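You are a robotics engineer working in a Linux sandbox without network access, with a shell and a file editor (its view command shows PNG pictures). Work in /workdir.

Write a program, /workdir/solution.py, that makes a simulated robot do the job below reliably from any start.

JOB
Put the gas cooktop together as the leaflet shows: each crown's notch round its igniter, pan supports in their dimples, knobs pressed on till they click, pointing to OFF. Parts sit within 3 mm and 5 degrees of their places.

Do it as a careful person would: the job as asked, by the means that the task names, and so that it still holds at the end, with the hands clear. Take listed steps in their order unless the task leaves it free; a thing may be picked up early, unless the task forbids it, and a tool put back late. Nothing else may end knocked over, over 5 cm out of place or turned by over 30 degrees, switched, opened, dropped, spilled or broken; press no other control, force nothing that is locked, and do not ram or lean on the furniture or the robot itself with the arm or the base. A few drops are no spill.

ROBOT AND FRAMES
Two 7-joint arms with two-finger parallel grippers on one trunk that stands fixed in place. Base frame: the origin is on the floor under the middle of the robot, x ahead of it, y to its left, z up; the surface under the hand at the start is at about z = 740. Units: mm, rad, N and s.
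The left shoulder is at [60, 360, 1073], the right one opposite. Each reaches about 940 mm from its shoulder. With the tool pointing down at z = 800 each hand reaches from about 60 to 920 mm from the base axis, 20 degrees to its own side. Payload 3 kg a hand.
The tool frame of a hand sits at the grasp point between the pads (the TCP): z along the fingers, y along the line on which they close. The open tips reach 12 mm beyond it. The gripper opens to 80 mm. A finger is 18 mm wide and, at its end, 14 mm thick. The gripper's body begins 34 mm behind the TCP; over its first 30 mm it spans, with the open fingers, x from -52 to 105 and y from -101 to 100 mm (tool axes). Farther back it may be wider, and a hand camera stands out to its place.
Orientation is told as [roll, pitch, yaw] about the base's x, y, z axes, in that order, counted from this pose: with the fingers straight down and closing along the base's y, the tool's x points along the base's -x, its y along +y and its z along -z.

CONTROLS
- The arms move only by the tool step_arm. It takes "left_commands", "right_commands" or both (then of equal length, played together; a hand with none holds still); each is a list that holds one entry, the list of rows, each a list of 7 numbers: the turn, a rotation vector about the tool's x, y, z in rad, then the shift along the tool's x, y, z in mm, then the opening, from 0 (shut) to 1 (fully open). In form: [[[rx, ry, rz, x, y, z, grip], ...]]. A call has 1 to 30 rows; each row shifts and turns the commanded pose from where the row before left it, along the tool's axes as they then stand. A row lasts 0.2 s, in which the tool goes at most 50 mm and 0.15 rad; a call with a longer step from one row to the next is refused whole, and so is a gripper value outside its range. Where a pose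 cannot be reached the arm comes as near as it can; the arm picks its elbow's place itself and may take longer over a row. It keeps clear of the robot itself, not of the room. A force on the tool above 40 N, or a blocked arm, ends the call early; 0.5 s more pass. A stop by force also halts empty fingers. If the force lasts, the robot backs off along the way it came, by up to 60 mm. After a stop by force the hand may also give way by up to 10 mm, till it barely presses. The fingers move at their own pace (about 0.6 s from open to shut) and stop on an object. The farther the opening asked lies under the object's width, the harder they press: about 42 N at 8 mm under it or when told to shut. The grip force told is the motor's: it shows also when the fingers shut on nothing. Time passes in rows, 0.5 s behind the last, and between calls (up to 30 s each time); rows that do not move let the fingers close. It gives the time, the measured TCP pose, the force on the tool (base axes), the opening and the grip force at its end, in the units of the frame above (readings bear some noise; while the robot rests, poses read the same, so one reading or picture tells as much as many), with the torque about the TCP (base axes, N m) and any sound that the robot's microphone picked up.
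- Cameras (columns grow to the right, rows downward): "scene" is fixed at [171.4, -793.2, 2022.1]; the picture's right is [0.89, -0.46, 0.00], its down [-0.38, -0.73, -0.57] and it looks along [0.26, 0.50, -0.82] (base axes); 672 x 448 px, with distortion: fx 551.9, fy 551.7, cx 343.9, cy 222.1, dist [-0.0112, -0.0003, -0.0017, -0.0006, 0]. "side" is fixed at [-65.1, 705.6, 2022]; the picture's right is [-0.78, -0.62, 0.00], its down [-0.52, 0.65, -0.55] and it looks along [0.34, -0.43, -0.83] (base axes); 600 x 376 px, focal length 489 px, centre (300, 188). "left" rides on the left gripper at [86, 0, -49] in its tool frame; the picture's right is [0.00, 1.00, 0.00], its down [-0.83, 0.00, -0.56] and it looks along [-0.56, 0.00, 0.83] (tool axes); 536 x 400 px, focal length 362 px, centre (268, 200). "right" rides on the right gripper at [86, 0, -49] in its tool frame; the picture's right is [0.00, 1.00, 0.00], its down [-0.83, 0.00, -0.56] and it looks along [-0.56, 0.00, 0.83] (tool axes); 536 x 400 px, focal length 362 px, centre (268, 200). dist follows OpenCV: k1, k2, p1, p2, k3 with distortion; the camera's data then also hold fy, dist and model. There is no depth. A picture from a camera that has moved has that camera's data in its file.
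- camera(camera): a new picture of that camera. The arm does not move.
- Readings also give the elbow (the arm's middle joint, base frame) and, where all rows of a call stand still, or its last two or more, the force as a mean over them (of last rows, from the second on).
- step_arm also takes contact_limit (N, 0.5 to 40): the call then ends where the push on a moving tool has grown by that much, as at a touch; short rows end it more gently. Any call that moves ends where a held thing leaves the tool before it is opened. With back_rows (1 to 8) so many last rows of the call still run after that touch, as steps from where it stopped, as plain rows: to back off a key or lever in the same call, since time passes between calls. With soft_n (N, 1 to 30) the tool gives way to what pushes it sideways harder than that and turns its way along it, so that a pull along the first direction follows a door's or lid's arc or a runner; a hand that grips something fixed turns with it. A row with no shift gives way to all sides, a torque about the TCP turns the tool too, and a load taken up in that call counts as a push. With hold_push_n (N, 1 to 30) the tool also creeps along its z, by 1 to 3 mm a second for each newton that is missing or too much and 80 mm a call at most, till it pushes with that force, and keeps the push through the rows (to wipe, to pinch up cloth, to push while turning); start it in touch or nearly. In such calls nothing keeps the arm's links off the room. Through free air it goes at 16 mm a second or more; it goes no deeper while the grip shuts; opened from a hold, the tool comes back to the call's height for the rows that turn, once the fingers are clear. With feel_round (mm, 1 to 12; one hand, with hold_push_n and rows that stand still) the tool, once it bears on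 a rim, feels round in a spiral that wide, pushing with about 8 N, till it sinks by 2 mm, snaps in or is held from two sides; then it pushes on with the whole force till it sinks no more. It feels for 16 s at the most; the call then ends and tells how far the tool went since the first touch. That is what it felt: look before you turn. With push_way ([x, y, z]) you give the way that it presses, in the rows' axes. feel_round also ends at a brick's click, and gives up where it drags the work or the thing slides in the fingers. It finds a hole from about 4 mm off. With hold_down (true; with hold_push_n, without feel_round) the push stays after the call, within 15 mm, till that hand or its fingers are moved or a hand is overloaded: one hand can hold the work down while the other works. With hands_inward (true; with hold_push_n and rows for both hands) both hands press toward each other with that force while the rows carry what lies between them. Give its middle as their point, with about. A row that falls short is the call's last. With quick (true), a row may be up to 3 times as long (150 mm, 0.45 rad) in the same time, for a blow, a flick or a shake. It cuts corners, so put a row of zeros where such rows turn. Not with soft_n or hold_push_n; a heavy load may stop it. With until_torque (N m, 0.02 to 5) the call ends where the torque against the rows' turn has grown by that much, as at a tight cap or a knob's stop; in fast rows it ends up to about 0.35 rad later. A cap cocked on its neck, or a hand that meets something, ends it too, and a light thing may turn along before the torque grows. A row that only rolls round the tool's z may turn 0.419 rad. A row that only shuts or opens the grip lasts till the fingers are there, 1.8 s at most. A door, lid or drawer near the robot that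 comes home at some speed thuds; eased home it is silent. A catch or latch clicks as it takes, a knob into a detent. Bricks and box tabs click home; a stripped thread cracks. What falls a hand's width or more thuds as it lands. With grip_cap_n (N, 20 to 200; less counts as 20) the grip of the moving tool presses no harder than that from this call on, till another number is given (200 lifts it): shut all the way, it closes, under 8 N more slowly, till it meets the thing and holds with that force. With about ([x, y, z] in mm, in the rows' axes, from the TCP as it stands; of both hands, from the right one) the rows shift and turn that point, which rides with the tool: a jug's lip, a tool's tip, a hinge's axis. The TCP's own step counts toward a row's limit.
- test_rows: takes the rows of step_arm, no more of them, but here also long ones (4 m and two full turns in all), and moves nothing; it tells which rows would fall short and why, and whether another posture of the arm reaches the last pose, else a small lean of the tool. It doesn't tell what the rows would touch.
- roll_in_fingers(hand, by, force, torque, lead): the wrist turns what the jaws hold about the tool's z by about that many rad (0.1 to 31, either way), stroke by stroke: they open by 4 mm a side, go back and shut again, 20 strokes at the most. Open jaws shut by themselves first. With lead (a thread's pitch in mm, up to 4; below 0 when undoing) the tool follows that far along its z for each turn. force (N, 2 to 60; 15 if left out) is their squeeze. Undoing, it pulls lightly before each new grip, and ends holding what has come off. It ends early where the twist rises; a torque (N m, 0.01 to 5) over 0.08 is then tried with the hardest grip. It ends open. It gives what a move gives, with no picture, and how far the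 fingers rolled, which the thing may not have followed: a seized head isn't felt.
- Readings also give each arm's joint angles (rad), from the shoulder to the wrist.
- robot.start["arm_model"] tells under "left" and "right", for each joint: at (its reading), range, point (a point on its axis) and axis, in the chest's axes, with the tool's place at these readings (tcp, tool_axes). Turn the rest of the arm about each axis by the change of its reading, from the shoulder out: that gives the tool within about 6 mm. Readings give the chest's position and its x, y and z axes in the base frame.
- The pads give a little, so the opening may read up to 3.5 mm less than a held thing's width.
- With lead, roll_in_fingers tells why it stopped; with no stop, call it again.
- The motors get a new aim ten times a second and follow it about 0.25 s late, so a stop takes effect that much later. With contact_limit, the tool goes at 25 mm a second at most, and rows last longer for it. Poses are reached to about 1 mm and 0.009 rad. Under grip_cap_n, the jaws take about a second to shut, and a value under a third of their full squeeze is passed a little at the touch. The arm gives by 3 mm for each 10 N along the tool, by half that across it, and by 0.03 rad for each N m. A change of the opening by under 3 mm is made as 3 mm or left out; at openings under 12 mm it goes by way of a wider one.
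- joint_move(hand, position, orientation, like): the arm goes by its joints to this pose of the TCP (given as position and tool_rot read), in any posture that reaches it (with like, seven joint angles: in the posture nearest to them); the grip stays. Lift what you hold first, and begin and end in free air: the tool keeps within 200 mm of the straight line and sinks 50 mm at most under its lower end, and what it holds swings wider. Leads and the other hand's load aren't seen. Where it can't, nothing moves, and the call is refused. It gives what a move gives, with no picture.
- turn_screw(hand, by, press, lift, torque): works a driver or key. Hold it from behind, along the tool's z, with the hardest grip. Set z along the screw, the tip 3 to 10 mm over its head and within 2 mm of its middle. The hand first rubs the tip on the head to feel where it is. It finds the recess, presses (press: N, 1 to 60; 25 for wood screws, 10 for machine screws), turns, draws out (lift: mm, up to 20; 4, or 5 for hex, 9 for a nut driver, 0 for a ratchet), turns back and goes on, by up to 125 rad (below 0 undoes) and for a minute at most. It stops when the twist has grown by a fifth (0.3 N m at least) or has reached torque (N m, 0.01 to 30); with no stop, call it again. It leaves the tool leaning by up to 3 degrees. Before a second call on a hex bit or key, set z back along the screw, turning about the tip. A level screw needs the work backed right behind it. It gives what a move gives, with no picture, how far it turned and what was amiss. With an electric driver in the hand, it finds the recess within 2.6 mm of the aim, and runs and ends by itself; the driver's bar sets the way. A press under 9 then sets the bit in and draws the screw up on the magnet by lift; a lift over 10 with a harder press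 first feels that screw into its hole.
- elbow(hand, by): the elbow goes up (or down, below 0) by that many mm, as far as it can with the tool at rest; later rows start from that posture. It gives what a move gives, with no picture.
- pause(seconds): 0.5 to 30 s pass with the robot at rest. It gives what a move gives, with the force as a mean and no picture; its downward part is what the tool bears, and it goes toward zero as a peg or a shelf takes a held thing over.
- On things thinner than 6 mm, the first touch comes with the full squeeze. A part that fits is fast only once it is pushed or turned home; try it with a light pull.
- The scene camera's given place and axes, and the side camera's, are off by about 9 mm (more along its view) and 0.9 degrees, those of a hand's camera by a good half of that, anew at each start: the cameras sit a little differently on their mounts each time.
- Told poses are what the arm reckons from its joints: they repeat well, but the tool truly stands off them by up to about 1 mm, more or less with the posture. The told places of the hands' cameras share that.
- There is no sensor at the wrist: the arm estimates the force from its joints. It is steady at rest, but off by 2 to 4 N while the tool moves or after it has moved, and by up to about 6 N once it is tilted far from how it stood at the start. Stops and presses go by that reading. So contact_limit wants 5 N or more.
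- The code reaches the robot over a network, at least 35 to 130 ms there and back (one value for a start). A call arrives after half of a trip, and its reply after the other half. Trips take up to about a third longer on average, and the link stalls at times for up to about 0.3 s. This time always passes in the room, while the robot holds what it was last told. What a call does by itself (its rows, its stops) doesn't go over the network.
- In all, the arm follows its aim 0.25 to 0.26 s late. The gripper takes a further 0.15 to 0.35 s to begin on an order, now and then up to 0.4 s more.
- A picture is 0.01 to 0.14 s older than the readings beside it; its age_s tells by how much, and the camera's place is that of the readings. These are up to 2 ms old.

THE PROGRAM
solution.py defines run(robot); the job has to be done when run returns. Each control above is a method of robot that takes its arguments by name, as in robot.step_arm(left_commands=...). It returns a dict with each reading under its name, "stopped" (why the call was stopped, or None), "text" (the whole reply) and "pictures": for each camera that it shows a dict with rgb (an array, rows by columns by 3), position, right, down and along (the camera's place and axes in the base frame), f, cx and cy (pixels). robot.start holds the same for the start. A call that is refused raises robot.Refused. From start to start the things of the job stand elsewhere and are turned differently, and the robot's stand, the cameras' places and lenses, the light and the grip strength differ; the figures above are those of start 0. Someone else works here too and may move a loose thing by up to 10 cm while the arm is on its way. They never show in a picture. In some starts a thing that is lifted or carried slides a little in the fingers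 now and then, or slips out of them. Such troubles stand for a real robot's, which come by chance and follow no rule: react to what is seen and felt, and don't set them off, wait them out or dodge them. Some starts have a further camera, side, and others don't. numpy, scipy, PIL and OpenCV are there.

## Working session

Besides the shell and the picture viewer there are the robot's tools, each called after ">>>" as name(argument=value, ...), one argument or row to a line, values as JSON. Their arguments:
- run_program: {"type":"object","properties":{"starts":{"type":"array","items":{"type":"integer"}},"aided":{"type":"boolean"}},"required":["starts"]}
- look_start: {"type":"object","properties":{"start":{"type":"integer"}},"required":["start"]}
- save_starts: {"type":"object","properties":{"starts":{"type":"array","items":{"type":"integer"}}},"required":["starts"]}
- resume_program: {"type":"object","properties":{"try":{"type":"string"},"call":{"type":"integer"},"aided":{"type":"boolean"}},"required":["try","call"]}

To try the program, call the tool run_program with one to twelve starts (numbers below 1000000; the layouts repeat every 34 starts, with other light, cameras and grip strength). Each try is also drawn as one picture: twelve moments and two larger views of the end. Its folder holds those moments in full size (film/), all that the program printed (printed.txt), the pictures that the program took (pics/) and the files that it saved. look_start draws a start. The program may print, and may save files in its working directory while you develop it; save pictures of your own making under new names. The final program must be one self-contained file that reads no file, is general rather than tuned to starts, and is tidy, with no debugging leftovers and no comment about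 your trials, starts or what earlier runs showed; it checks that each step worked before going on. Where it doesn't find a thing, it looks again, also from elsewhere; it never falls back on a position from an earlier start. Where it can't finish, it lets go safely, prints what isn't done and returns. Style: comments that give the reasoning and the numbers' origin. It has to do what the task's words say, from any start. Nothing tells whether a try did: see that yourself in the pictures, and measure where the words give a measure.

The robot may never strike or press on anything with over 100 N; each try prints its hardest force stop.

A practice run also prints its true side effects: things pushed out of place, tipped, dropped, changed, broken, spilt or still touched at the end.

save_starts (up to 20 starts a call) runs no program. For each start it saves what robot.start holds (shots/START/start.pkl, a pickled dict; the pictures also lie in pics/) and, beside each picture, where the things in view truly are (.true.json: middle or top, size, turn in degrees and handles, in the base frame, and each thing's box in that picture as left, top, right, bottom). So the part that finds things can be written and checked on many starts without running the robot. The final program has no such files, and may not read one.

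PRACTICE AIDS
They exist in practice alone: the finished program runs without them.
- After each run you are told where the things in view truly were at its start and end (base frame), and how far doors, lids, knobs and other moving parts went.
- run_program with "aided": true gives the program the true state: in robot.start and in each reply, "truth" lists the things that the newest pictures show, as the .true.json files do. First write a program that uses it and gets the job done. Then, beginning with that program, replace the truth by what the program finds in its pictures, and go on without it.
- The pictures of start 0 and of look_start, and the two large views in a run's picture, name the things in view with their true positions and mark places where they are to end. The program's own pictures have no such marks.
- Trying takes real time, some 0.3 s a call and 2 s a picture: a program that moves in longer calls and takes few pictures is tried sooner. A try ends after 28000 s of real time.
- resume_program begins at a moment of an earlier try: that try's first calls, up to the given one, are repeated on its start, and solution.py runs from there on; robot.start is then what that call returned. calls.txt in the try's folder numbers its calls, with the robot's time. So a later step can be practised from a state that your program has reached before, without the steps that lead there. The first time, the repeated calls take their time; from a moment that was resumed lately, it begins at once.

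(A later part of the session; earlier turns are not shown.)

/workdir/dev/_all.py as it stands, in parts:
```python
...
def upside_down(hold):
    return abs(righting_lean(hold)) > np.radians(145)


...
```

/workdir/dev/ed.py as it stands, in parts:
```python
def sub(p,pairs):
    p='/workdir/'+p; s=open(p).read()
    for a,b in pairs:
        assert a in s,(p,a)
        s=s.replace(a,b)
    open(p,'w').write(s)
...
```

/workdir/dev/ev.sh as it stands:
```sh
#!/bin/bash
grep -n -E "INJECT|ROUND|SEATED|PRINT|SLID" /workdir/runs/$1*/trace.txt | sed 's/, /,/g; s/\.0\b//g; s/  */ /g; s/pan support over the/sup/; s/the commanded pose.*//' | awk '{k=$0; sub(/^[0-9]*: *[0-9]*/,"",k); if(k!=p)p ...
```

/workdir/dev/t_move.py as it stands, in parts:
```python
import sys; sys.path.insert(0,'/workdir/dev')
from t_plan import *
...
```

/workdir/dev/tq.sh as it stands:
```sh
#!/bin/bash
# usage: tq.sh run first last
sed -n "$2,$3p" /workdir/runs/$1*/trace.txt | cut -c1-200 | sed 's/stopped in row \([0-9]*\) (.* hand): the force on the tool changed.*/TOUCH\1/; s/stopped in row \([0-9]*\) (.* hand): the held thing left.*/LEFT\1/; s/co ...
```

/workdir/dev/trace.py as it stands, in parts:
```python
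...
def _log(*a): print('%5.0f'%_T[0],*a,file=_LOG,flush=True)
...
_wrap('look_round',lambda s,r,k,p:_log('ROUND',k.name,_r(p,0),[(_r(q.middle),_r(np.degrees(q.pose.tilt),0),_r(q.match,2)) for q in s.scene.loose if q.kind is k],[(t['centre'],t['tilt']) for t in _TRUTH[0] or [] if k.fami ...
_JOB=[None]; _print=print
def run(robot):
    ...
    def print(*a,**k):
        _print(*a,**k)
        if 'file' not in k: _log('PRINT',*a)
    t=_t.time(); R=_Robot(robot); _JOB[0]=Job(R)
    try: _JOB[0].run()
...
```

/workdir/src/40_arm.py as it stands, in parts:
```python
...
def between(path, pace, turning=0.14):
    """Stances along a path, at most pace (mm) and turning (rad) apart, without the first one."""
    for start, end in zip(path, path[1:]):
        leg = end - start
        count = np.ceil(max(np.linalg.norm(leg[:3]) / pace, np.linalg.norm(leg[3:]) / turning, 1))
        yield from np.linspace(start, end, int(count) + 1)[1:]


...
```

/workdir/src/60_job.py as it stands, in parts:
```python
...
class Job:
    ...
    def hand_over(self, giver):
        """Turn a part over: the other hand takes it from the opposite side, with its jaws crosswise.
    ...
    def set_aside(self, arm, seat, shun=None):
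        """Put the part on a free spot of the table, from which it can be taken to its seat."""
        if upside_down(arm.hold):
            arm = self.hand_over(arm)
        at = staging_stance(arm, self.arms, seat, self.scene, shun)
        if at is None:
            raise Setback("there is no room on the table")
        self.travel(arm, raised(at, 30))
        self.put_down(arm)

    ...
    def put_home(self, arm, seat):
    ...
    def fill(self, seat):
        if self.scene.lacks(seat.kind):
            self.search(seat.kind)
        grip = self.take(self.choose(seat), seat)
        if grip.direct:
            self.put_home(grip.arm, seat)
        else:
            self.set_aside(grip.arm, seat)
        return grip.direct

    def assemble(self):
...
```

```bash
cd /workdir; for s in 130 131 132 133 134 163; do echo == $s; dev/ev.sh 028_start$s 170 | head -14; done; n=$(grep -n "steps farther" runs/028_start133/trace.txt | head -1 | cut -d: -f1); dev/tq.sh 028_start133 $((n-22)) $((n+6))
```

```text
== 130
66: 113 SLID [70,0,0] [698.7,101.3,740] rpy[-0,-0,1.2] [([794,104,873],-89,0)]
95: 174 INJECT lean -32
108: 190 PRINT large crown: row 10 steps farther than a row can; nothing moved
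147: 226 PRINT large crown: row 9 steps farther than a row can; nothing moved
150: 229 PRINT large crown: row 10 steps farther than a row can; nothing moved
153: 232 PRINT small crown: row 10 steps farther than a row can; nothing moved
198: 273 PRINT far seal: row 10 steps farther than a row can; nothing moved
243: 315 PRINT near seal: row 10 steps farther than a row can; nothing moved
288: 356 PRINT last look: row 10 steps farther than a row can; nothing moved
336: 400 PRINT leaflet: row 10 steps farther than a row can; nothing moved
350: 429 PRINT Not done: large crown,small crown,large cap,small cap,sup large burner,pan support over the small burner,far seal,near seal,far knob,near knob,the leaflet 
== 131
82: 135 INJECT lean 23
133: 214 SEATED large crown [([605,211,804],-89,0,[793,815])]
162: 276 INJECT lean -32
223: 368 SEATED small crown [([606,15,804],-90,0,[793,815])]
251: 438 INJECT lean -24.000000000000004
275: 462 SEATED large cap [([605,210,816],176,0,[810,822])]
304: 525 INJECT lean 16
318: 541 PRINT small cap: row 10 steps farther than a row can; nothing moved
327: 548 PRINT small cap: row 9 steps farther than a row can; nothing moved
330: 551 PRINT small cap: row 10 steps farther than a row can; nothing moved
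336: 556 PRINT small cap: row 9 steps farther than a row can; nothing moved
339: 558 PRINT small cap: row 10 steps farther than a row can; nothing moved
363: 579 PRINT sup large burner: row 10 steps farther than a row can; nothing moved
372: 586 PRINT sup large burner: row 9 steps farther than a row can; nothing moved
== 132
66: 113 SLID [70,0,0] [714.5,52.9,740] rpy[0,-0,-3.2] []
94: 173 INJECT lean 16
107: 184 PRINT large crown: the right arm was stopped: stopped in row 5 (right hand): the held thing left the tool; 
115: 193 ROUND large crown [719,-405,824] [([723.6,-407.1,747],180,0.84)] [([723,-407,751],180),([632,-470,751],0)]
171: 279 SEATED large crown [([456,210,804],-91,0,[793,815])]
185: 297 PRINT small crown: the right arm was stopped: stopped in row 4 (right hand): the held thing left the tool; 
193: 305 ROUND small crown [631,-470,822] [([626,-464.9,755],0,0.78)] [([456,210,804],0),([627,-465,751],0)]
223: 336 SEATED small crown [([455,15,804],-90,0,[793,815])]
251: 398 INJECT lean 16
280: 420 SEATED large cap [([455,209,816],48,0,[810,822])]
308: 482 INJECT lean -16
332: 504 SEATED small cap [([455,15,816],-18,0,[810,822])]
357: 534 SEATED sup large burner [([456,210,812],-90,0,[790,834])]
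385: 569 SEATED sup small burner [([455,14,812],0,0,[790,834])]
== 133
68: 112 SLID [25,0,0] [714.6,86.3,740] rpy[-0,-0,11.5] []
98: 174 INJECT lean -32
116: 192 PRINT large crown: row 10 steps farther than a row can; nothing moved
128: 202 PRINT large crown: row 9 steps farther than a row can; nothing moved
131: 204 PRINT large crown: row 10 steps farther than a row can; nothing moved
161: 229 PRINT small crown: row 10 steps farther than a row can; nothing moved
206: 266 PRINT far seal: row 10 steps farther than a row can; nothing moved
251: 304 PRINT near seal: row 10 steps farther than a row can; nothing moved
296: 341 PRINT last look: row 10 steps farther than a row can; nothing moved
344: 381 PRINT leaflet: row 10 steps farther than a row can; nothing moved
358: 408 PRINT Not done: large crown,small crown,large cap,small cap,sup large burner,pan support over the small burner,far seal,near seal,far knob,near knob,the leaflet 
== 134
66: 107 SLID [70,0,0] [780.3,154.8,740] rpy[-0,-0,-9.4] []
95: 167 INJECT lean -32
113: 186 PRINT large crown: row 10 steps farther than a row can; nothing moved
158: 224 PRINT small crown: row 10 steps farther than a row can; nothing moved
203: 261 PRINT far seal: row 10 steps farther than a row can; nothing moved
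248: 298 PRINT near seal: row 10 steps farther than a row can; nothing moved
293: 336 PRINT last look: row 10 steps farther than a row can; nothing moved
341: 376 PRINT leaflet: row 10 steps farther than a row can; nothing moved
355: 402 PRINT Not done: large crown,small crown,large cap,small cap,sup large burner,pan support over the small burner,far seal,near seal,far knob,near knob,the leaflet 
== 163
67: 109 SLID [25,0,0] [739.8,23.1,740] rpy[-0,-0,-2.4] []
80: 124 PRINT large crown: the left arm was stopped: stopped in row 5 (left hand): the held thing left the tool; 
88: 134 ROUND large crown [533,289,825] [([543.8,273.9,755],0,0.78)] [([545,273,751],0),([691,-253,751],0)]
118: 162 SEATED large crown [([455,110,804],-90,0,[793,815])]
149: 229 INJECT lean 16
163: 244 PRINT small crown: row 10 steps farther than a row can; nothing moved
208: 281 PRINT large cap: row 10 steps farther than a row can; nothing moved
253: 318 PRINT far seal: row 10 steps farther than a row can; nothing moved
298: 356 PRINT near seal: row 10 steps farther than a row can; nothing moved
343: 394 PRINT last look: row 10 steps farther than a row can; nothing moved
388: 431 PRINT leaflet: row 10 steps farther than a row can; nothing moved
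402: 459 PRINT Not done: small crown,large cap,small cap,sup large burner,pan support over the small burner,far seal,near seal,far knob,near knob,the leaflet isn't back i
 169 #102 fill r 16 [655,-368.4,771.7] [0.2,0.5,9.8] f [-0.1,1.1,0.4] w 69.5 e [313,-393,1277] 
 171 #103 put_down r 11 {'cl': 6} [655.7,-368.3,751.7] [0,0.3,9.8] f [-1.3,1.2,0.7] w 69.5 e [323,-392,1265] TOUCH8
 172 #104 let_go r 2 [654.7,-367.7,751.6] [0,0.3,9.8] f [-0.3,1.4,1.5] w 80.2 e [322,-392,1265] 
 174 #105 let_go r 6 [654.5,-368.4,806.4] [0,0.3,9.8] f [-1.1,1.2,0.2] w 80.2 e [296,-390,1297] 
 174 INJECT lean -32
 177 #107 take r 12 [657.7,-368.6,826.6] [0,32.2,0.1] f [-1.6,-0.7,-0.9] w 80.2 e [345,-383,1230] 
 178 #108 take r 2 [657.7,-368.6,826.7] [0,32.2,0.1] f [-1.5,-0.6,-0.7] w 80.2 e [345,-383,1230] 
 178 LOOK v022 watch
 178 fit refit m0.93 n265 d [-4.6,1.7,0] rpy[0,0,0] -> [651.4,-366.5,762] -29.9
 178 fit refit m0.30 n289 d [-4.4,1.8,0] rpy[0,0,0] -> [651.6,-366.5,740] 29.9
 180 #111 take r 3 [653.5,-366.4,826.9] [0.5,31.9,-1.5] f [-1.3,-0.3,-1.9] w 80.2 e [342,-384,1235] 
 180 #112 take r 2 [653.5,-366.4,826.8] [0.5,31.9,-1.5] f [-1.3,-0.4,-2] w 80.2 e [342,-384,1235] 
 180 LOOK v023 watch
 180 fit refit m0.85 n263 d [0.1,0.1,0] rpy[0,0,0] -> [651.5,-366.4,762] -29.9
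 180 fit refit m0.32 n285 d [0.3,0.2,0] rpy[0,0,0] -> [651.8,-366.4,740] 29.9
 182 #114 close_on r 3 [653.4,-366.2,826.7] [-0.3,31.8,-1.9] f [-2.3,0.6,-0.7] w 80.2 e [342,-383,1236] 
 186 #115 close_on r 16 {'cl': 8} [653.4,-366.8,757.5] [-0.1,32,-1.4] f [0,0.2,-0.6] w 80.2 e [361,-383,1197] 
 186 LOOK v024 close_on
 186 fit refit m0.92 n243 d [-0.2,0.2,0] rpy[0,0,0] -> [651.3,-366.3,762] -29.9
 188 #117 clasp r 2 [653.4,-366.8,757.6] [-0.1,32.1,-1.5] f [0.1,-0.1,-0.8] w 68.4 e [361,-383,1196] 
 188 TOOK large crown right c4 [653.4,-366.5,756.9] [-1.5,-32,0] STAGE
 192 #119 hand_over r 17 [429,-280.9,1040.6] [0.2,0.1,0.2] f [0.1,-1.7,-0.3] w 68.4 e [-22,-334,1388] 
 192 PRINT large crown: row 10 steps farther than a row can; nothing moved
 193 #120 empty_hands r 3 [429.2,-280.9,1040.5] [0.2,0.1,0.2] f [0.1,-1.9,-0.2] w 68.4 e [-22,-334,1388] 
 194 #122 hand_over r 3 [430,-279.9,1039.7] [0,-0.1,-0.2] f [-0.6,-0.7,0.4] w 68.4 e [-21,-333,1388] 
 194 PRINT large crown: row 10 steps farther than a row can; nothing moved
 195 #123 empty_hands r 3 [429.9,-279.9,1039.8] [0,-0.1,-0.2] f [-0.6,-0.8,0.4] w 68.4 e [-22,-333,1388] 
 196 #125 hand_over r 3 [429.9,-279.9,1039.8] [0,-0.1,-0.2] f [-0.6,-0.9,0.5] w 68.4 e [-22,-333,1388] 
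 196 PRINT large crown: row 10 steps farther than a row can; nothing moved
```

```bash
cd /workdir && python - <<'E'
import sys; sys.path.insert(0,'/workdir/dev')
from ed import *
sub('src/40_arm.py',[('''        count = np.ceil(max(np.linalg.norm(leg[:3]) / pace, np.linalg.norm(leg[3:]) / turning, 1))
''','''        # In a leaning hand, yaw and roll turn about nearly the same axis and may add up.
        angle = np.hypot(abs(leg[3]) + abs(leg[5]), leg[4])
        count = np.ceil(max(np.linalg.norm(leg[:3]) / pace, angle / turning, 1))
''')])
sub('src/60_job.py',[('''        if upside_down(arm.hold):
            arm = self.hand_over(arm)
        at = staging''','''        at = staging'''),
('''            self.put_home(grip.arm, seat)
        else:
''','''            self.put_home(grip.arm, seat)
        elif upside_down(grip.arm.hold):
            self.set_aside(self.hand_over(grip.arm), seat)
        else:
''')])
sub('dev/trace.py',[('''        _print(*a,**k)
        if 'file' not in k: _log('PRINT',*a)
''','''        if 'file' in k: return _print(*a,**k)
        _log('PRINT',*a); m=str(a[0]).replace('stopped in row','row').replace('the held thing left the tool','SLIP')
        if 'SLIP' in m: m=m.split(':')[0]+' SLIP'
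        if m[-30:] not in _SEEN or 'SLIP' in m: _print(m[:700 if 'Error' in m else 110])
        _SEEN.add(m[-30:])
'''),('_JOB=[None];','_SEEN=set(); _JOB=[None];')])
E
python dev/build.py dev/trace.py dev/exp4.py
```

```text
2034 lines
```

>>> run_program(
  starts=[130,131,132,133,134,163],
  aided=true,
)

```text
start 130: the program ran to its end; ended at 1146 s after 629 calls; force stops 0; side effects: none; picture: runs/029_start130/film.png
truly, at the start (base frame, mm): large burner crown middle [557.0, 397.0, 751.0], turned 163.0 degrees; large burner cap middle [669.0, 551.0, 746.0], turned 159.0 degrees; pan support middle [388.0, 513.0, 762.0], turned -7.0 degrees; spindle seal middle [617.0, -242.0, 744.0], turned 74.0 degrees; small burner crown middle [522.0, -227.0, 751.0], turned -93.0 degrees; small burner cap middle [746.0, -273.0, 746.0], turned -134.0 degrees; pan support middle [421.0, -411.0, 762.0], turned -94.0 degrees; spindle seal middle [635.0, -315.0, 744.0], turned 138.0 degrees; cooktop knob middle [873.0, -303.0, 753.0], turned -32.0 degrees; cooktop knob middle [590.0, -437.0, 753.0], turned 89.0 degrees; leaflet middle [725.0, 103.0, 873.0], turned -90.0 degrees
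truly, at the end (base frame, mm): large burner crown middle [456.0, 210.0, 804.0], turned -90.0 degrees; large burner cap middle [455.0, 211.0, 816.0], turned 121.0 degrees; pan support middle [455.0, 211.0, 812.0], turned 0.0 degrees; spindle seal middle [400.0, -128.0, 794.0], turned 53.0 degrees; small burner crown middle [456.0, 15.0, 804.0], turned -90.0 degrees; small burner cap middle [455.0, 15.0, 816.0], turned -95.0 degrees; pan support middle [455.0, 15.0, 812.0], turned 0.0 degrees; spindle seal middle [510.0, -128.0, 794.0], turned -156.0 degrees; cooktop knob middle [400.0, -128.0, 805.0], turned -90.0 degrees; cooktop knob middle [510.0, -128.0, 805.0], turned -91.0 degrees
far seal: the right arm finds no free way
The cooktop is put together.
time 1146 real 921 cpu 63 calls 629 pics 93

start 131: the program ran to its end; ended at 1021 s after 546 calls; force stops 0; side effects: none; picture: runs/029_start131/film.png
truly, at the start (base frame, mm): large burner crown middle [724.0, 433.0, 751.0], turned -48.0 degrees; large burner cap middle [890.0, 578.0, 746.0], turned 117.0 degrees; pan support middle [510.0, 485.0, 762.0], turned 129.0 degrees; spindle seal middle [760.0, -222.0, 744.0], turned 57.0 degrees; small burner crown middle [842.0, -227.0, 751.0], turned -146.0 degrees; small burner cap middle [837.0, -388.0, 746.0], turned -36.0 degrees; pan support middle [527.0, -413.0, 762.0], turned 3.0 degrees; spindle seal middle [930.0, -216.0, 744.0], turned -71.0 degrees; cooktop knob middle [843.0, -302.0, 753.0], turned 10.0 degrees; cooktop knob middle [676.0, -286.0, 753.0], turned 135.0 degrees; leaflet middle [931.0, 140.0, 873.0], turned -75.0 degrees
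truly, at the end (base frame, mm): large burner crown middle [606.0, 211.0, 804.0], turned -89.0 degrees; large burner cap middle [605.0, 211.0, 816.0], turned 177.0 degrees; pan support middle [605.0, 210.0, 812.0], turned 90.0 degrees; spindle seal middle [661.0, -128.0, 794.0], turned 57.0 degrees; small burner crown middle [605.0, 15.0, 804.0], turned -90.0 degrees; small burner cap middle [605.0, 15.0, 816.0], turned -36.0 degrees; pan support middle [605.0, 15.0, 812.0], turned 90.0 degrees; spindle seal middle [550.0, -128.0, 794.0], turned -12.0 degrees; cooktop knob middle [550.0, -128.0, 805.0], turned -91.0 degrees; cooktop knob middle [660.0, -128.0, 805.0], turned -90.0 degrees
large cap: the right arm was stopped: it fell short
The cooktop is put together.
time 1021 real 827 cpu 51 calls 546 pics 87

start 132: the program ran to its end; ended at 1007 s after 581 calls; force stops 0; side effects: none; picture: runs/029_start132/film.png
truly, at the start (base frame, mm): large burner crown middle [713.0, 375.0, 751.0], turned 165.0 degrees; large burner cap middle [561.0, 443.0, 746.0], turned 20.0 degrees; pan support middle [354.0, 539.0, 762.0], turned -15.0 degrees; spindle seal middle [473.0, -254.0, 744.0], turned -43.0 degrees; small burner crown middle [632.0, -470.0, 751.0], turned -82.0 degrees; small burner cap middle [823.0, -323.0, 746.0], turned -65.0 degrees; pan support middle [464.0, -404.0, 762.0], turned -167.0 degrees; spindle seal middle [641.0, -196.0, 744.0], turned -8.0 degrees; cooktop knob middle [570.0, -226.0, 753.0], turned 178.0 degrees; cooktop knob middle [663.0, -281.0, 753.0], turned 103.0 degrees; leaflet middle [739.0, 49.0, 873.0], turned -94.0 degrees
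truly, at the end (base frame, mm): large burner crown middle [455.0, 210.0, 804.0], turned -90.0 degrees; large burner cap middle [455.0, 210.0, 816.0], turned 37.0 degrees; pan support middle [455.0, 210.0, 812.0], turned -90.0 degrees; spindle seal middle [510.0, -128.0, 794.0], turned -44.0 degrees; small burner crown middle [455.0, 15.0, 804.0], turned -90.0 degrees; small burner cap middle [455.0, 15.0, 816.0], turned -77.0 degrees; pan support middle [456.0, 14.0, 812.0], turned -90.0 degrees; spindle seal middle [400.0, -128.0, 794.0], turned -49.0 degrees; cooktop knob middle [400.0, -128.0, 805.0], turned -90.0 degrees; cooktop knob middle [510.0, -128.0, 805.0], turned -90.0 degrees
large crown SLIP
large crown SLIP
small cap SLIP
far knob SLIP
The cooktop is put together.
time 1007 real 823 cpu 77 calls 581 pics 101

start 133: the program ran to its end; ended at 1100 s after 602 calls; force stops 0; side effects: none; picture: runs/029_start133/film.png
truly, at the start (base frame, mm): large burner crown middle [562.0, 381.0, 751.0], turned -63.0 degrees; large burner cap middle [539.0, 580.0, 746.0], turned -21.0 degrees; pan support middle [376.0, 483.0, 762.0], turned -96.0 degrees; spindle seal middle [732.0, -224.0, 744.0], turned -44.0 degrees; small burner crown middle [626.0, -251.0, 751.0], turned -156.0 degrees; small burner cap middle [528.0, -433.0, 746.0], turned 80.0 degrees; pan support middle [361.0, -361.0, 762.0], turned -100.0 degrees; spindle seal middle [759.0, -377.0, 744.0], turned -76.0 degrees; cooktop knob middle [734.0, -457.0, 753.0], turned 129.0 degrees; cooktop knob middle [513.0, -317.0, 753.0], turned -47.0 degrees; leaflet middle [783.0, 105.0, 873.0], turned -78.0 degrees
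truly, at the end (base frame, mm): large burner crown middle [456.0, 210.0, 804.0], turned -90.0 degrees; large burner cap middle [456.0, 211.0, 816.0], turned -60.0 degrees; pan support middle [455.0, 210.0, 812.0], turned 180.0 degrees; spindle seal middle [400.0, -128.0, 794.0], turned 136.0 degrees; small burner crown middle [455.0, 15.0, 804.0], turned -90.0 degrees; small burner cap middle [455.0, 16.0, 816.0], turned 140.0 degrees; pan support middle [455.0, 15.0, 812.0], turned -91.0 degrees; spindle seal middle [510.0, -128.0, 794.0], turned 25.0 degrees; cooktop knob middle [400.0, -128.0, 805.0], turned -90.0 degrees; cooktop knob middle [510.0, -128.0, 805.0], turned -90.0 degrees
large crown: the large crown has been moved
The cooktop is put together.
time 1100 real 867 cpu 54 calls 602 pics 93

start 134: the program ran to its end; ended at 1387 s after 957 calls; force stops 0; side effects: none; picture: runs/029_start134/film.png
truly, at the start (base frame, mm): large burner crown middle [740.0, 441.0, 751.0], turned -62.0 degrees; large burner cap middle [692.0, 554.0, 746.0], turned -65.0 degrees; pan support middle [458.0, 571.0, 762.0], turned 121.0 degrees; spindle seal middle [635.0, -260.0, 744.0], turned -19.0 degrees; small burner crown middle [584.0, -190.0, 751.0], turned 149.0 degrees; small burner cap middle [786.0, -224.0, 746.0], turned 88.0 degrees; pan support middle [424.0, -292.0, 762.0], turned -96.0 degrees; spindle seal middle [563.0, -404.0, 744.0], turned 93.0 degrees; cooktop knob middle [718.0, -445.0, 753.0], turned 25.0 degrees; cooktop knob middle [626.0, -317.0, 753.0], turned -79.0 degrees; leaflet middle [802.0, 138.0, 873.0], turned -100.0 degrees
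truly, at the end (base frame, mm): large burner crown middle [506.0, 260.0, 804.0], turned -89.0 degrees; large burner cap middle [505.0, 260.0, 816.0], turned -88.0 degrees; pan support middle [506.0, 65.0, 812.0], turned 180.0 degrees; spindle seal middle [560.0, -78.0, 794.0], turned 1.0 degrees; small burner crown middle [506.0, 65.0, 804.0], turned -90.0 degrees; small burner cap middle [506.0, 65.0, 816.0], turned 129.0 degrees; pan support middle [504.0, 260.0, 812.0], turned 0.0 degrees; cooktop knob middle [718.0, -445.0, 753.0], turned 25.0 degrees; cooktop knob middle [560.0, -78.0, 805.0], turned -87.0 degrees
large crown SLIP
small cap SLIP
pan support over the large burner SLIP
pan support over the large burner SLIP
pan support over the large burner: the left arm was stopped: it fell short
pan support over the small burner: the pan support couldn't be gripped
near seal SLIP
near seal: the spindle seal has been moved
near seal: no spindle seal was found
Not done: near seal, near knob
time 1387 real 1098 cpu 154 calls 957 pics 216

start 163: the program ran to its end; ended at 1612 s after 967 calls; force stops 0; side effects: none; picture: runs/029_start163/film.png
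truly, at the start (base frame, mm): large burner crown middle [534.0, 289.0, 751.0], turned -121.0 degrees; large burner cap middle [668.0, 415.0, 746.0], turned -178.0 degrees; pan support middle [370.0, 429.0, 762.0], turned 5.0 degrees; spindle seal middle [714.0, -454.0, 744.0], turned 127.0 degrees; small burner crown middle [691.0, -253.0, 751.0], turned 88.0 degrees; small burner cap middle [693.0, -571.0, 746.0], turned 139.0 degrees; pan support middle [447.0, -545.0, 762.0], turned 84.0 degrees; spindle seal middle [652.0, -126.0, 744.0], turned 51.0 degrees; cooktop knob middle [730.0, -327.0, 753.0], turned 86.0 degrees; cooktop knob middle [507.0, -400.0, 753.0], turned -156.0 degrees; leaflet middle [809.0, 22.0, 873.0], turned -93.0 degrees
truly, at the end (base frame, mm): large burner crown middle [456.0, 110.0, 804.0], turned -90.0 degrees; large burner cap middle [455.0, 110.0, 816.0], turned 140.0 degrees; pan support middle [456.0, 110.0, 812.0], turned 0.0 degrees; spindle seal middle [510.0, -228.0, 794.0], turned -136.0 degrees; small burner crown middle [456.0, -85.0, 804.0], turned -90.0 degrees; small burner cap middle [455.0, -84.0, 816.0], turned -157.0 degrees; pan support middle [456.0, -84.0, 812.0], turned 90.0 degrees; spindle seal middle [376.0, -435.0, 744.0], turned 52.0 degrees; cooktop knob middle [510.0, -228.0, 805.0], turned -89.0 degrees; cooktop knob middle [658.0, 267.0, 753.0], turned 120.0 degrees
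large cap SLIP
near seal: the spindle seal couldn't be gripped
Not done: near seal, near knob
time 1612 real 1259 cpu 211 calls 967 pics 187
```

```bash
cd /workdir; for s in 134 163; do echo == $s; dev/ev.sh 029_start$s 200 | head -44; done
```

```text
== 134
66: 105 SLID [70,0,0] [781.4,155.1,740] rpy[0,0,-9.7] []
80: 121 PRINT large crown: the left arm was stopped: stopped in row 4 (left hand): the held thing left the tool; 
88: 129 ROUND large crown [739,440,846] [([741.1,443.6,755],0,0.75)] [([741,443,751],0),([584,-190,751],0)]
118: 158 SEATED large crown [([506,260,804],-89,0,[793,815])]
148: 220 INJECT lean -32
205: 309 SEATED small crown [([506,65,804],-90,0,[793,815])]
233: 373 INJECT lean 23
258: 394 SEATED large cap [([505,260,816],-88,0,[810,822])]
272: 414 PRINT small cap: the right arm was stopped: stopped in row 4 (right hand): the held thing left the tool; 
280: 422 ROUND small cap [785,-224,817] [([786.7,-224.2,747.5],0,1)] [([505,260,816],0),([787,-224,746],0)]
305: 448 SEATED small cap [([506,65,816],129,0,[810,822])]
318: 466 PRINT sup large burner: the left arm was stopped: stopped in row 9 (left hand): the held thing left the tool; 
326: 474 ROUND pan support [512,465,866] [([424.9,-291.3,779],0,0.99),([473.2,497.3,801.1],11,0.72)] [([471,494,786],12),([424,-292,762],0)]
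340: 501 PRINT sup large burner: the left arm was stopped: stopped in row 4 (left hand): the held thing left the tool; 
349: 514 ROUND pan support [429,-252,864] [([473.2,497.3,801.1],11,0.72),([424.2,-291.8,779],0,0.94)] [([471,494,786],12),([424,-292,762],0)]
352: 532 PRINT sup large burner: the left arm was stopped: it fell short
381: 557 SEATED sup large burner [([504,260,812],0,0,[790,834])]
427: 620 ROUND pan support [459,596,779] [([459.8,596,779],0,0.88)] [([460,596,762],0),([504,260,812],0)]
428: 620 PRINT sup small burner: the pan support couldn't be gripped
469: 675 SEATED sup small burner [([506,65,812],180,0,[790,834])]
497: 736 INJECT lean -16
528: 769 SEATED far seal [([560,-78,794],1,0,[790,799])]
546: 786 PRINT near seal: the right arm was stopped: stopped in row 12 (right hand): the held thing left the tool; 
554: 793 ROUND spindle seal [430,-280,1029] [([550.1,-88.1,813.5],162,0.63)] [([560,-78,794],0),([1141,-451,744],87)]
566: 805 ROUND spindle seal [550,-88,813] [] [([560,-78,794],0),([1141,-451,744],87)]
567: 805 PRINT near seal: the spindle seal has been moved
586: 836 PRINT near seal: no spindle seal was found
833: 1229 INJECT lean 23
893: 1332 SEATED far knob [([560,-78,805],-87,0,[792,818])]
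924: 1379 SLID [-72.7,-0,0] [715,155.6,740] rpy[0,-0,-10.6] []
928: 1387 PRINT Not done: near seal,near knob
== 163
67: 106 SLID [25,0,0] [739.5,24.4,740] rpy[-0,-0,-2.6] []
95: 161 INJECT lean 16
145: 241 SEATED large crown [([456,110,804],-90,0,[793,815])]
174: 303 INJECT lean -24.000000000000004
230: 389 SEATED small crown [([456,-85,804],-90,0,[793,815])]
254: 443 PRINT large cap: the left arm was stopped: stopped in row 15 (left hand): the held thing left the tool; 
262: 451 ROUND large cap [584,371,784] [([562.9,376.2,747.5],0,1)] [([563,376,746],0),([693,-571,746],0)]
286: 478 SEATED large cap [([455,110,816],140,0,[810,822])]
315: 538 INJECT lean -16
364: 614 SEATED small cap [([455,-84,816],-157,0,[810,822])]
389: 641 SEATED sup large burner [([456,110,812],0,0,[790,834])]
419: 670 SEATED sup small burner [([456,-84,812],90,0,[790,834])]
445: 726 INJECT lean -32
471: 758 SEATED far seal [([510,-228,794],-136,0,[790,799])]
508: 804 ROUND spindle seal [652,-126,744] [([652.2,-126.7,744.5],180,1)] [([510,-228,794],0),([652,-126,744],0)]
509: 804 PRINT near seal: the spindle seal couldn't be gripped
546: 849 ROUND spindle seal [652,-126,744] [([652.3,-126.6,744.3],0,1)] [([510,-228,794],0),([652,-126,744],0)]
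547: 849 PRINT near seal: the spindle seal couldn't be gripped
584: 896 ROUND spindle seal [652,-126,744] [([652.2,-126.6,744.3],0,1)] [([510,-228,794],0),([652,-126,744],0)]
585: 896 PRINT near seal: the spindle seal couldn't be gripped
622: 942 ROUND spindle seal [652,-126,744] [([652.4,-126.5,744.3],0,1)] [([510,-228,794],0),([652,-126,744],0)]
623: 942 PRINT near seal: the spindle seal couldn't be gripped
660: 988 ROUND spindle seal [652,-126,744] [([652.2,-126.5,744.5],180,0.99)] [([510,-228,794],0),([652,-126,744],0)]
661: 988 PRINT near seal: the spindle seal couldn't be gripped
698: 1032 ROUND spindle seal [652,-126,744] [([652.5,-126.7,744.3],0,1)] [([510,-228,794],0),([652,-126,744],0)]
699: 1032 PRINT near seal: the spindle seal couldn't be gripped
736: 1079 ROUND spindle seal [652,-126,744] [([652.3,-126.7,744.3],0,1)] [([510,-228,794],0),([652,-126,744],0)]
737: 1079 PRINT near seal: the spindle seal couldn't be gripped
774: 1125 ROUND spindle seal [652,-126,744] [([652.4,-126.7,744.3],0,1)] [([510,-228,794],0),([652,-126,744],0)]
775: 1125 PRINT near seal: the spindle seal couldn't be gripped
812: 1172 ROUND spindle seal [652,-126,744] [([652.3,-126.5,744.3],0,1)] [([510,-228,794],0),([652,-126,744],0)]
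813: 1172 PRINT near seal: the spindle seal couldn't be gripped
850: 1219 ROUND spindle seal [652,-126,744] [([652.4,-126.7,744.3],0,1)] [([510,-228,794],0),([652,-126,744],0)]
851: 1219 PRINT near seal: the spindle seal couldn't be gripped
888: 1265 ROUND spindle seal [652,-126,744] [([652.3,-126.7,744.3],0,1)] [([510,-228,794],0),([652,-126,744],0)]
889: 1265 PRINT near seal: the spindle seal couldn't be gripped
926: 1311 ROUND spindle seal [652,-126,744] [([652.4,-126.5,744.3],0,1)] [([510,-228,794],0),([652,-126,744],0)]
927: 1311 PRINT near seal: the spindle seal couldn't be gripped
964: 1358 ROUND spindle seal [652,-126,744] [([652.5,-126.6,744.5],180,1)] [([510,-228,794],0),([652,-126,744],0)]
965: 1358 PRINT near seal: the spindle seal couldn't be gripped
1043: 1525 INJECT lean -24.000000000000004
1070: 1558 SEATED far knob [([510,-228,805],-89,0,[792,818])]
1102: 1605 SLID [-25.4,0.5,0] [718.8,25.6,740] rpy[-0,-0,-2.9] [([813,22,873],-93,0)]
1105: 1612 PRINT Not done: near seal,near knob
```

```bash
cd /workdir && dev/tq.sh 029_start163 472 510; echo ....; dev/tq.sh 029_start163 966 1010
```

```text
 765 #421 take r 17 [653.7,-127.7,826.7] [0,24.1,10.1] f [-1.7,1.5,1] w 37.7 e [340,-287,1224] 
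 766 #422 take r 2 [653.6,-127.8,826.8] [0,24.1,10.1] f [-1.8,2,0.7] w 37.7 e [340,-287,1224] 
 766 LOOK v068 watch
 766 fit refit m1.00 n87 d [-0.1,0.7,0] rpy[0,0,0] -> [651.9,-126.4,740] 0
 766 fit refit m0.89 n88 d [-0.5,0.5,0] rpy[0,0,0] -> [651.6,-126.5,749.2] 0
 768 #424 close_on r 3 [653.4,-125.8,826.8] [0,24.1,10.1] f [-2.4,2.4,1.8] w 37.7 e [340,-286,1223] 
 772 #425 close_on r 17 {'cl': 8} [653.5,-125.6,755.7] [-0.4,23.8,9.5] f [-3.5,1.4,0.8] w 37.7 e [356,-279,1185] 
 772 LOOK v069 close_on
 772 fit refit m0.00 n52 d [0,0,0] rpy[0,0,0] -> [651.9,-126.4,740] 0
 774 #427 close_on r 4 [653.3,-126.1,827] [-0.4,23.8,9.4] f [-0.7,2.3,0.5] w 37.7 e [339,-285,1225] 
 776 #429 take r 3 [653.4,-126.1,826.9] [0,24.2,10.1] f [-1.7,1.1,1.5] w 37.7 e [340,-286,1224] 
 778 #430 take r 2 [653.4,-126.1,826.9] [0,24.2,10.1] f [-1.6,1,1.6] w 37.7 e [340,-286,1224] 
 778 LOOK v070 watch
 778 fit refit m1.00 n87 d [0.2,0,0] rpy[0,0,0] -> [652.1,-126.4,740] 0
 778 fit refit m0.89 n88 d [-0.1,-0.1,0] rpy[0,0,0] -> [651.8,-126.5,749.2] 0
 780 #432 close_on r 3 [653.3,-126.2,827] [0.4,23.8,10.3] f [-1.3,2.3,0.7] w 37.7 e [339,-287,1226] 
 784 #433 close_on r 17 {'cl': 8} [653.4,-126,757] [0,24.1,10.1] f [-2.9,2.6,0.5] w 37.7 e [356,-279,1185] 
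 784 LOOK v071 close_on
 784 fit refit m0.00 n53 d [0,0,0] rpy[0,0,0] -> [652.1,-126.4,740] 0
 786 #435 close_on r 4 [653.5,-125.9,826.5] [0,24.1,10.1] f [1,1.7,-0.3] w 37.7 e [340,-285,1224] 
 788 #437 take r 3 [653.6,-125.9,826.5] [0.1,24.1,10.1] f [0.7,1.7,-0.2] w 37.7 e [340,-285,1224] 
 789 #438 take r 2 [653.5,-125.9,826.4] [0.1,24.1,10.1] f [0.8,2,-0.4] w 37.7 e [340,-285,1224] 
 789 LOOK v072 watch
 789 fit refit m1.00 n88 d [-0.1,0,0] rpy[0,0,0] -> [652.1,-126.4,740] 0
 789 fit refit m0.89 n88 d [-0.4,-0.1,0] rpy[0,0,0] -> [651.8,-126.5,749.2] 0
 792 #440 close_on r 3 [653.5,-125.8,826.5] [-0.3,23.8,9.9] f [-2.2,1,0.9] w 37.7 e [339,-284,1225] 
 796 #441 close_on r 16 {'cl': 8} [652.6,-126.8,756.7] [0.1,24.2,10.1] f [-1.6,3.1,-0.5] w 37.7 e [356,-279,1186] 
 796 LOOK v073 close_on
 796 fit refit m0.00 n49 d [0,0,0] rpy[0,0,0] -> [652.1,-126.4,740] 0
 797 #443 close_on r 4 [653,-126.6,826.4] [0.1,24.2,10.1] f [-2.1,1.5,-0.3] w 37.7 e [339,-285,1224] 
 800 #445 views_round r 8 [614.4,-194,1031.2] [-0.2,14.5,21.4] f [-0.7,2.2,0.8] w 37.7 e [223,-325,1354] 
 801 #446 views_round r 2 [614.5,-193.8,1031] [-0.2,14.6,21.4] f [-0.5,2.4,0.7] w 79.9 e [223,-325,1354] 
 801 LOOK v074 views_round
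 803 #449 views_round r 5 [638.9,-78.2,1018.8] [0.2,26.2,21.3] f [-2,2.6,1] w 79.9 e [308,-267,1264] 
 804 #450 views_round r 2 [638.8,-78.4,1018.8] [0.2,26.1,21.2] f [-1.9,2.6,1] w 79.9 e [308,-267,1264] 
 804 LOOK v075 views_round
 804 ROUND spindle seal [652,-126,744] [([652.2,-126.7,744.5],180,1)] [([510,-228,794],0),([652,-126,744],0)]
 804 PRINT near seal: the spindle seal couldn't be gripped
 809 #453 take r 9 [654.1,-128,826.2] [0,32,-17.4] f [-1.7,1.3,1.6] w 79.9 e [350,-303,1212] 
....
 1363 #837 take r 10 [654.6,-127.9,826.8] [0.1,31.9,-20.5] f [-2.2,2.9,0.5] w 79.9 e [351,-314,1214] 
 1364 #838 take r 2 [654.6,-127.9,826.9] [0.1,31.8,-20.5] f [-2.2,2.9,0.5] w 37.7 e [351,-314,1214] 
 1364 LOOK v172 watch
 1364 fit refit m0.96 n85 d [-0.5,0.2,0] rpy[0,0,0] -> [652,-126.3,749] 0
 1364 fit refit m1.00 n85 d [-0.3,0.2,0] rpy[0,0,0] -> [652.2,-126.4,739.8] 0
 1366 #840 close_on r 3 [654.1,-126.5,826.5] [-0.5,32,-19.8] f [-1.2,2,1.1] w 37.7 e [352,-312,1212] 
 1369 #841 close_on r 16 {'cl': 8} [653.5,-126.2,758] [0.1,31.9,-19.4] f [-1,1.8,2.7] w 37.7 e [366,-307,1174] 
 1369 LOOK v173 close_on
 1369 fit refit m0.71 n49 d [-0.4,0.2,0] rpy[0,0,0] -> [651.5,-126.1,749] 0
 1370 #843 close_on r 3 {'cl': 8} [652.9,-126.9,756.9] [0.1,31.9,-19.4] f [-1.3,2.6,1.7] w 37.7 e [366,-307,1174] 
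 1372 #844 clasp r 2 [652.9,-126.9,756.8] [0.3,32.3,-19.3] f [-2.4,3.6,2.4] w 21.1 e [367,-308,1172] 
 1372 TOOK near seal right c7 [653.7,-126.9,756.9] [-19.6,-32,0] STAGE
 1377 #846 hand_over r 23 [429.6,-278.9,1039.2] [-0.1,-0.2,0] f [-1.2,1,2] w 21.1 e [-21,-337,1388] 
 1381 #847 hand_over r 16 [430.3,-0.6,1040.6] [72.8,-25,36.2] f [-3.7,0.3,3.4] w 21.1 e [164,-312,1379] 
 1386 #848 hand_over l 22 [428.7,80.8,1039.5] [-90.2,59.9,-0.2] f [0.1,-4.5,0.1] w 37.7 e [115,351,1395] 
 1387 #849 hand_over l 2 [428.8,80.9,1039.6] [-90.2,59.9,-0.2] f [0.1,-4.4,0.1] w 37.7 e [115,351,1395] 
 1390 #850 hand_over l 14 {'cl': 8} [429,20.8,1039.9] [-90.2,59.9,-0.2] f [0.2,-3.1,-1] w 37.7 e [126,333,1392] 
 1391 #851 clasp l 2 [429.1,21,1039.8] [-89.7,60.2,0.2] f [0.2,-3.5,-0.3] w 21.8 e [125,334,1392] 
 1393 #852 hand_over r 2 [430.5,-0.8,1040.4] [73,-24.9,36] f [-4,-0.4,3.3] w 38.1 e [165,-312,1379] 
 1397 #853 hand_over r 19 [429.6,-279.8,1040.2] [0.1,-0.1,0] f [-1.6,0.9,1.7] w 38.1 e [-22,-337,1388] 
 1402 #854 hand_over l 19 [429,280.5,1039.5] [-0.2,-0.1,0.3] f [0.3,-1.3,-0.2] w 20.4 e [-18,359,1390] 
 1406 #856 set_aside r 10 [340.5,-600,1060.4] [0,0.1,0] f [-0.5,0.7,2] w 38.1 e [-46,-344,1382] 
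 1411 #858 set_aside l 22 [690,-13.9,782.5] [0,-0.1,-10.3] f [-0.6,-0.4,0.7] w 20.4 e [335,226,1186] 
 1414 #859 put_down l 11 {'cl': 6} [690.1,-14.7,753.3] [0,-0.1,-10.3] f [0.3,-0.6,1.2] w 20.4 e [340,221,1167] TOUCH10
 1415 #860 let_go l 2 [690.1,-14.7,753.3] [0,-0.1,-10.3] f [0.3,-0.6,1.3] w 37.4 e [340,221,1167] 
 1417 #861 let_go l 6 [690.1,-14.3,807.8] [0,-0.1,-10.3] f [-1,-1.5,-0.7] w 37.4 e [330,228,1201] 
 1418 #863 take l 3 [690.3,-15.6,824.4] [0,-0.1,-10.3] f [-0.1,-0.4,-0.7] w 37.4 e [327,229,1209] 
 1419 #864 take l 2 [690.3,-15.6,824.4] [0,-0.1,-9.8] f [0.2,-0.1,-1] w 37.4 e [327,229,1209] 
 1419 LOOK v174 watch
 1419 fit refit m0.83 n83 d [1.1,-0.2,0] rpy[0,0,0] -> [691.2,-14.9,739.8] -120
 1419 fit refit m1.00 n84 d [0.5,0,0] rpy[0,0,0] -> [690.5,-14.7,749] 120
 1421 #866 close_on l 3 [690.1,-14,824.3] [0,-0.1,-10.3] f [-0.5,-0.4,-1.6] w 37.4 e [327,230,1210] 
 1425 #867 close_on l 17 {'cl': 8} [690.5,-14.3,753.9] [0,-0.1,-10.3] f [0.2,-1.4,1.9] w 37.4 e [340,221,1168] 
 1425 LOOK v175 close_on
 1425 fit refit m0.94 n128 d [-0.5,-0.2,0] rpy[0,0,0] -> [690,-14.9,749] 120
 1426 #869 clasp l 2 [690.3,-14.3,753.7] [0.2,0.3,-10.3] f [0.4,-0.8,1.1] w 20.4 e [340,221,1166] 
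 1426 TOOK near seal left c14.1 [690.5,-14.7,754] [-10.3,0,0] STAGE
 1433 #871 hand_over l 27 [430,280.8,1038.7] [0,0,-0.2] f [-0.7,-0.3,-1] w 20.4 e [-16,359,1391] 
 1436 #872 hand_over l 16 [431.1,0.1,1040.8] [-91,59.7,-1.1] f [-0.2,-4.3,0.5] w 20.4 e [133,326,1390] 
 1442 #873 hand_over r 23 [431,-78.1,1041.8] [90,-29.9,0] f [-2.5,-0.9,4] w 38.1 e [117,-360,1395] 
 1443 #874 hand_over r 2 [430.8,-78.2,1041.9] [90,-29.9,0] f [-2.7,-0.7,4.4] w 38.1 e [117,-360,1395] 
 1446 #875 hand_over r 14 {'cl': 8} [431,-18.1,1040.7] [90,-29.9,0] f [-3.8,-1.8,3.1] w 38.1 e [128,-336,1391] 
 1448 #876 clasp r 2 [431.4,-18.3,1040.2] [89.9,-29.9,0] f [-1.3,-1.7,4.2] w 21.8 e [128,-335,1391] 
 1450 #877 hand_over l 2 [430.2,0.1,1042] [-91,59.7,-1.1] f [0.2,-5.4,-0.9] w 37.4 e [131,327,1390] 
 1454 #878 hand_over l 19 [429.7,280.4,1039.2] [0.2,0.1,0.1] f [-0.6,-2.7,0.4] w 37.4 e [-17,357,1390] 
```

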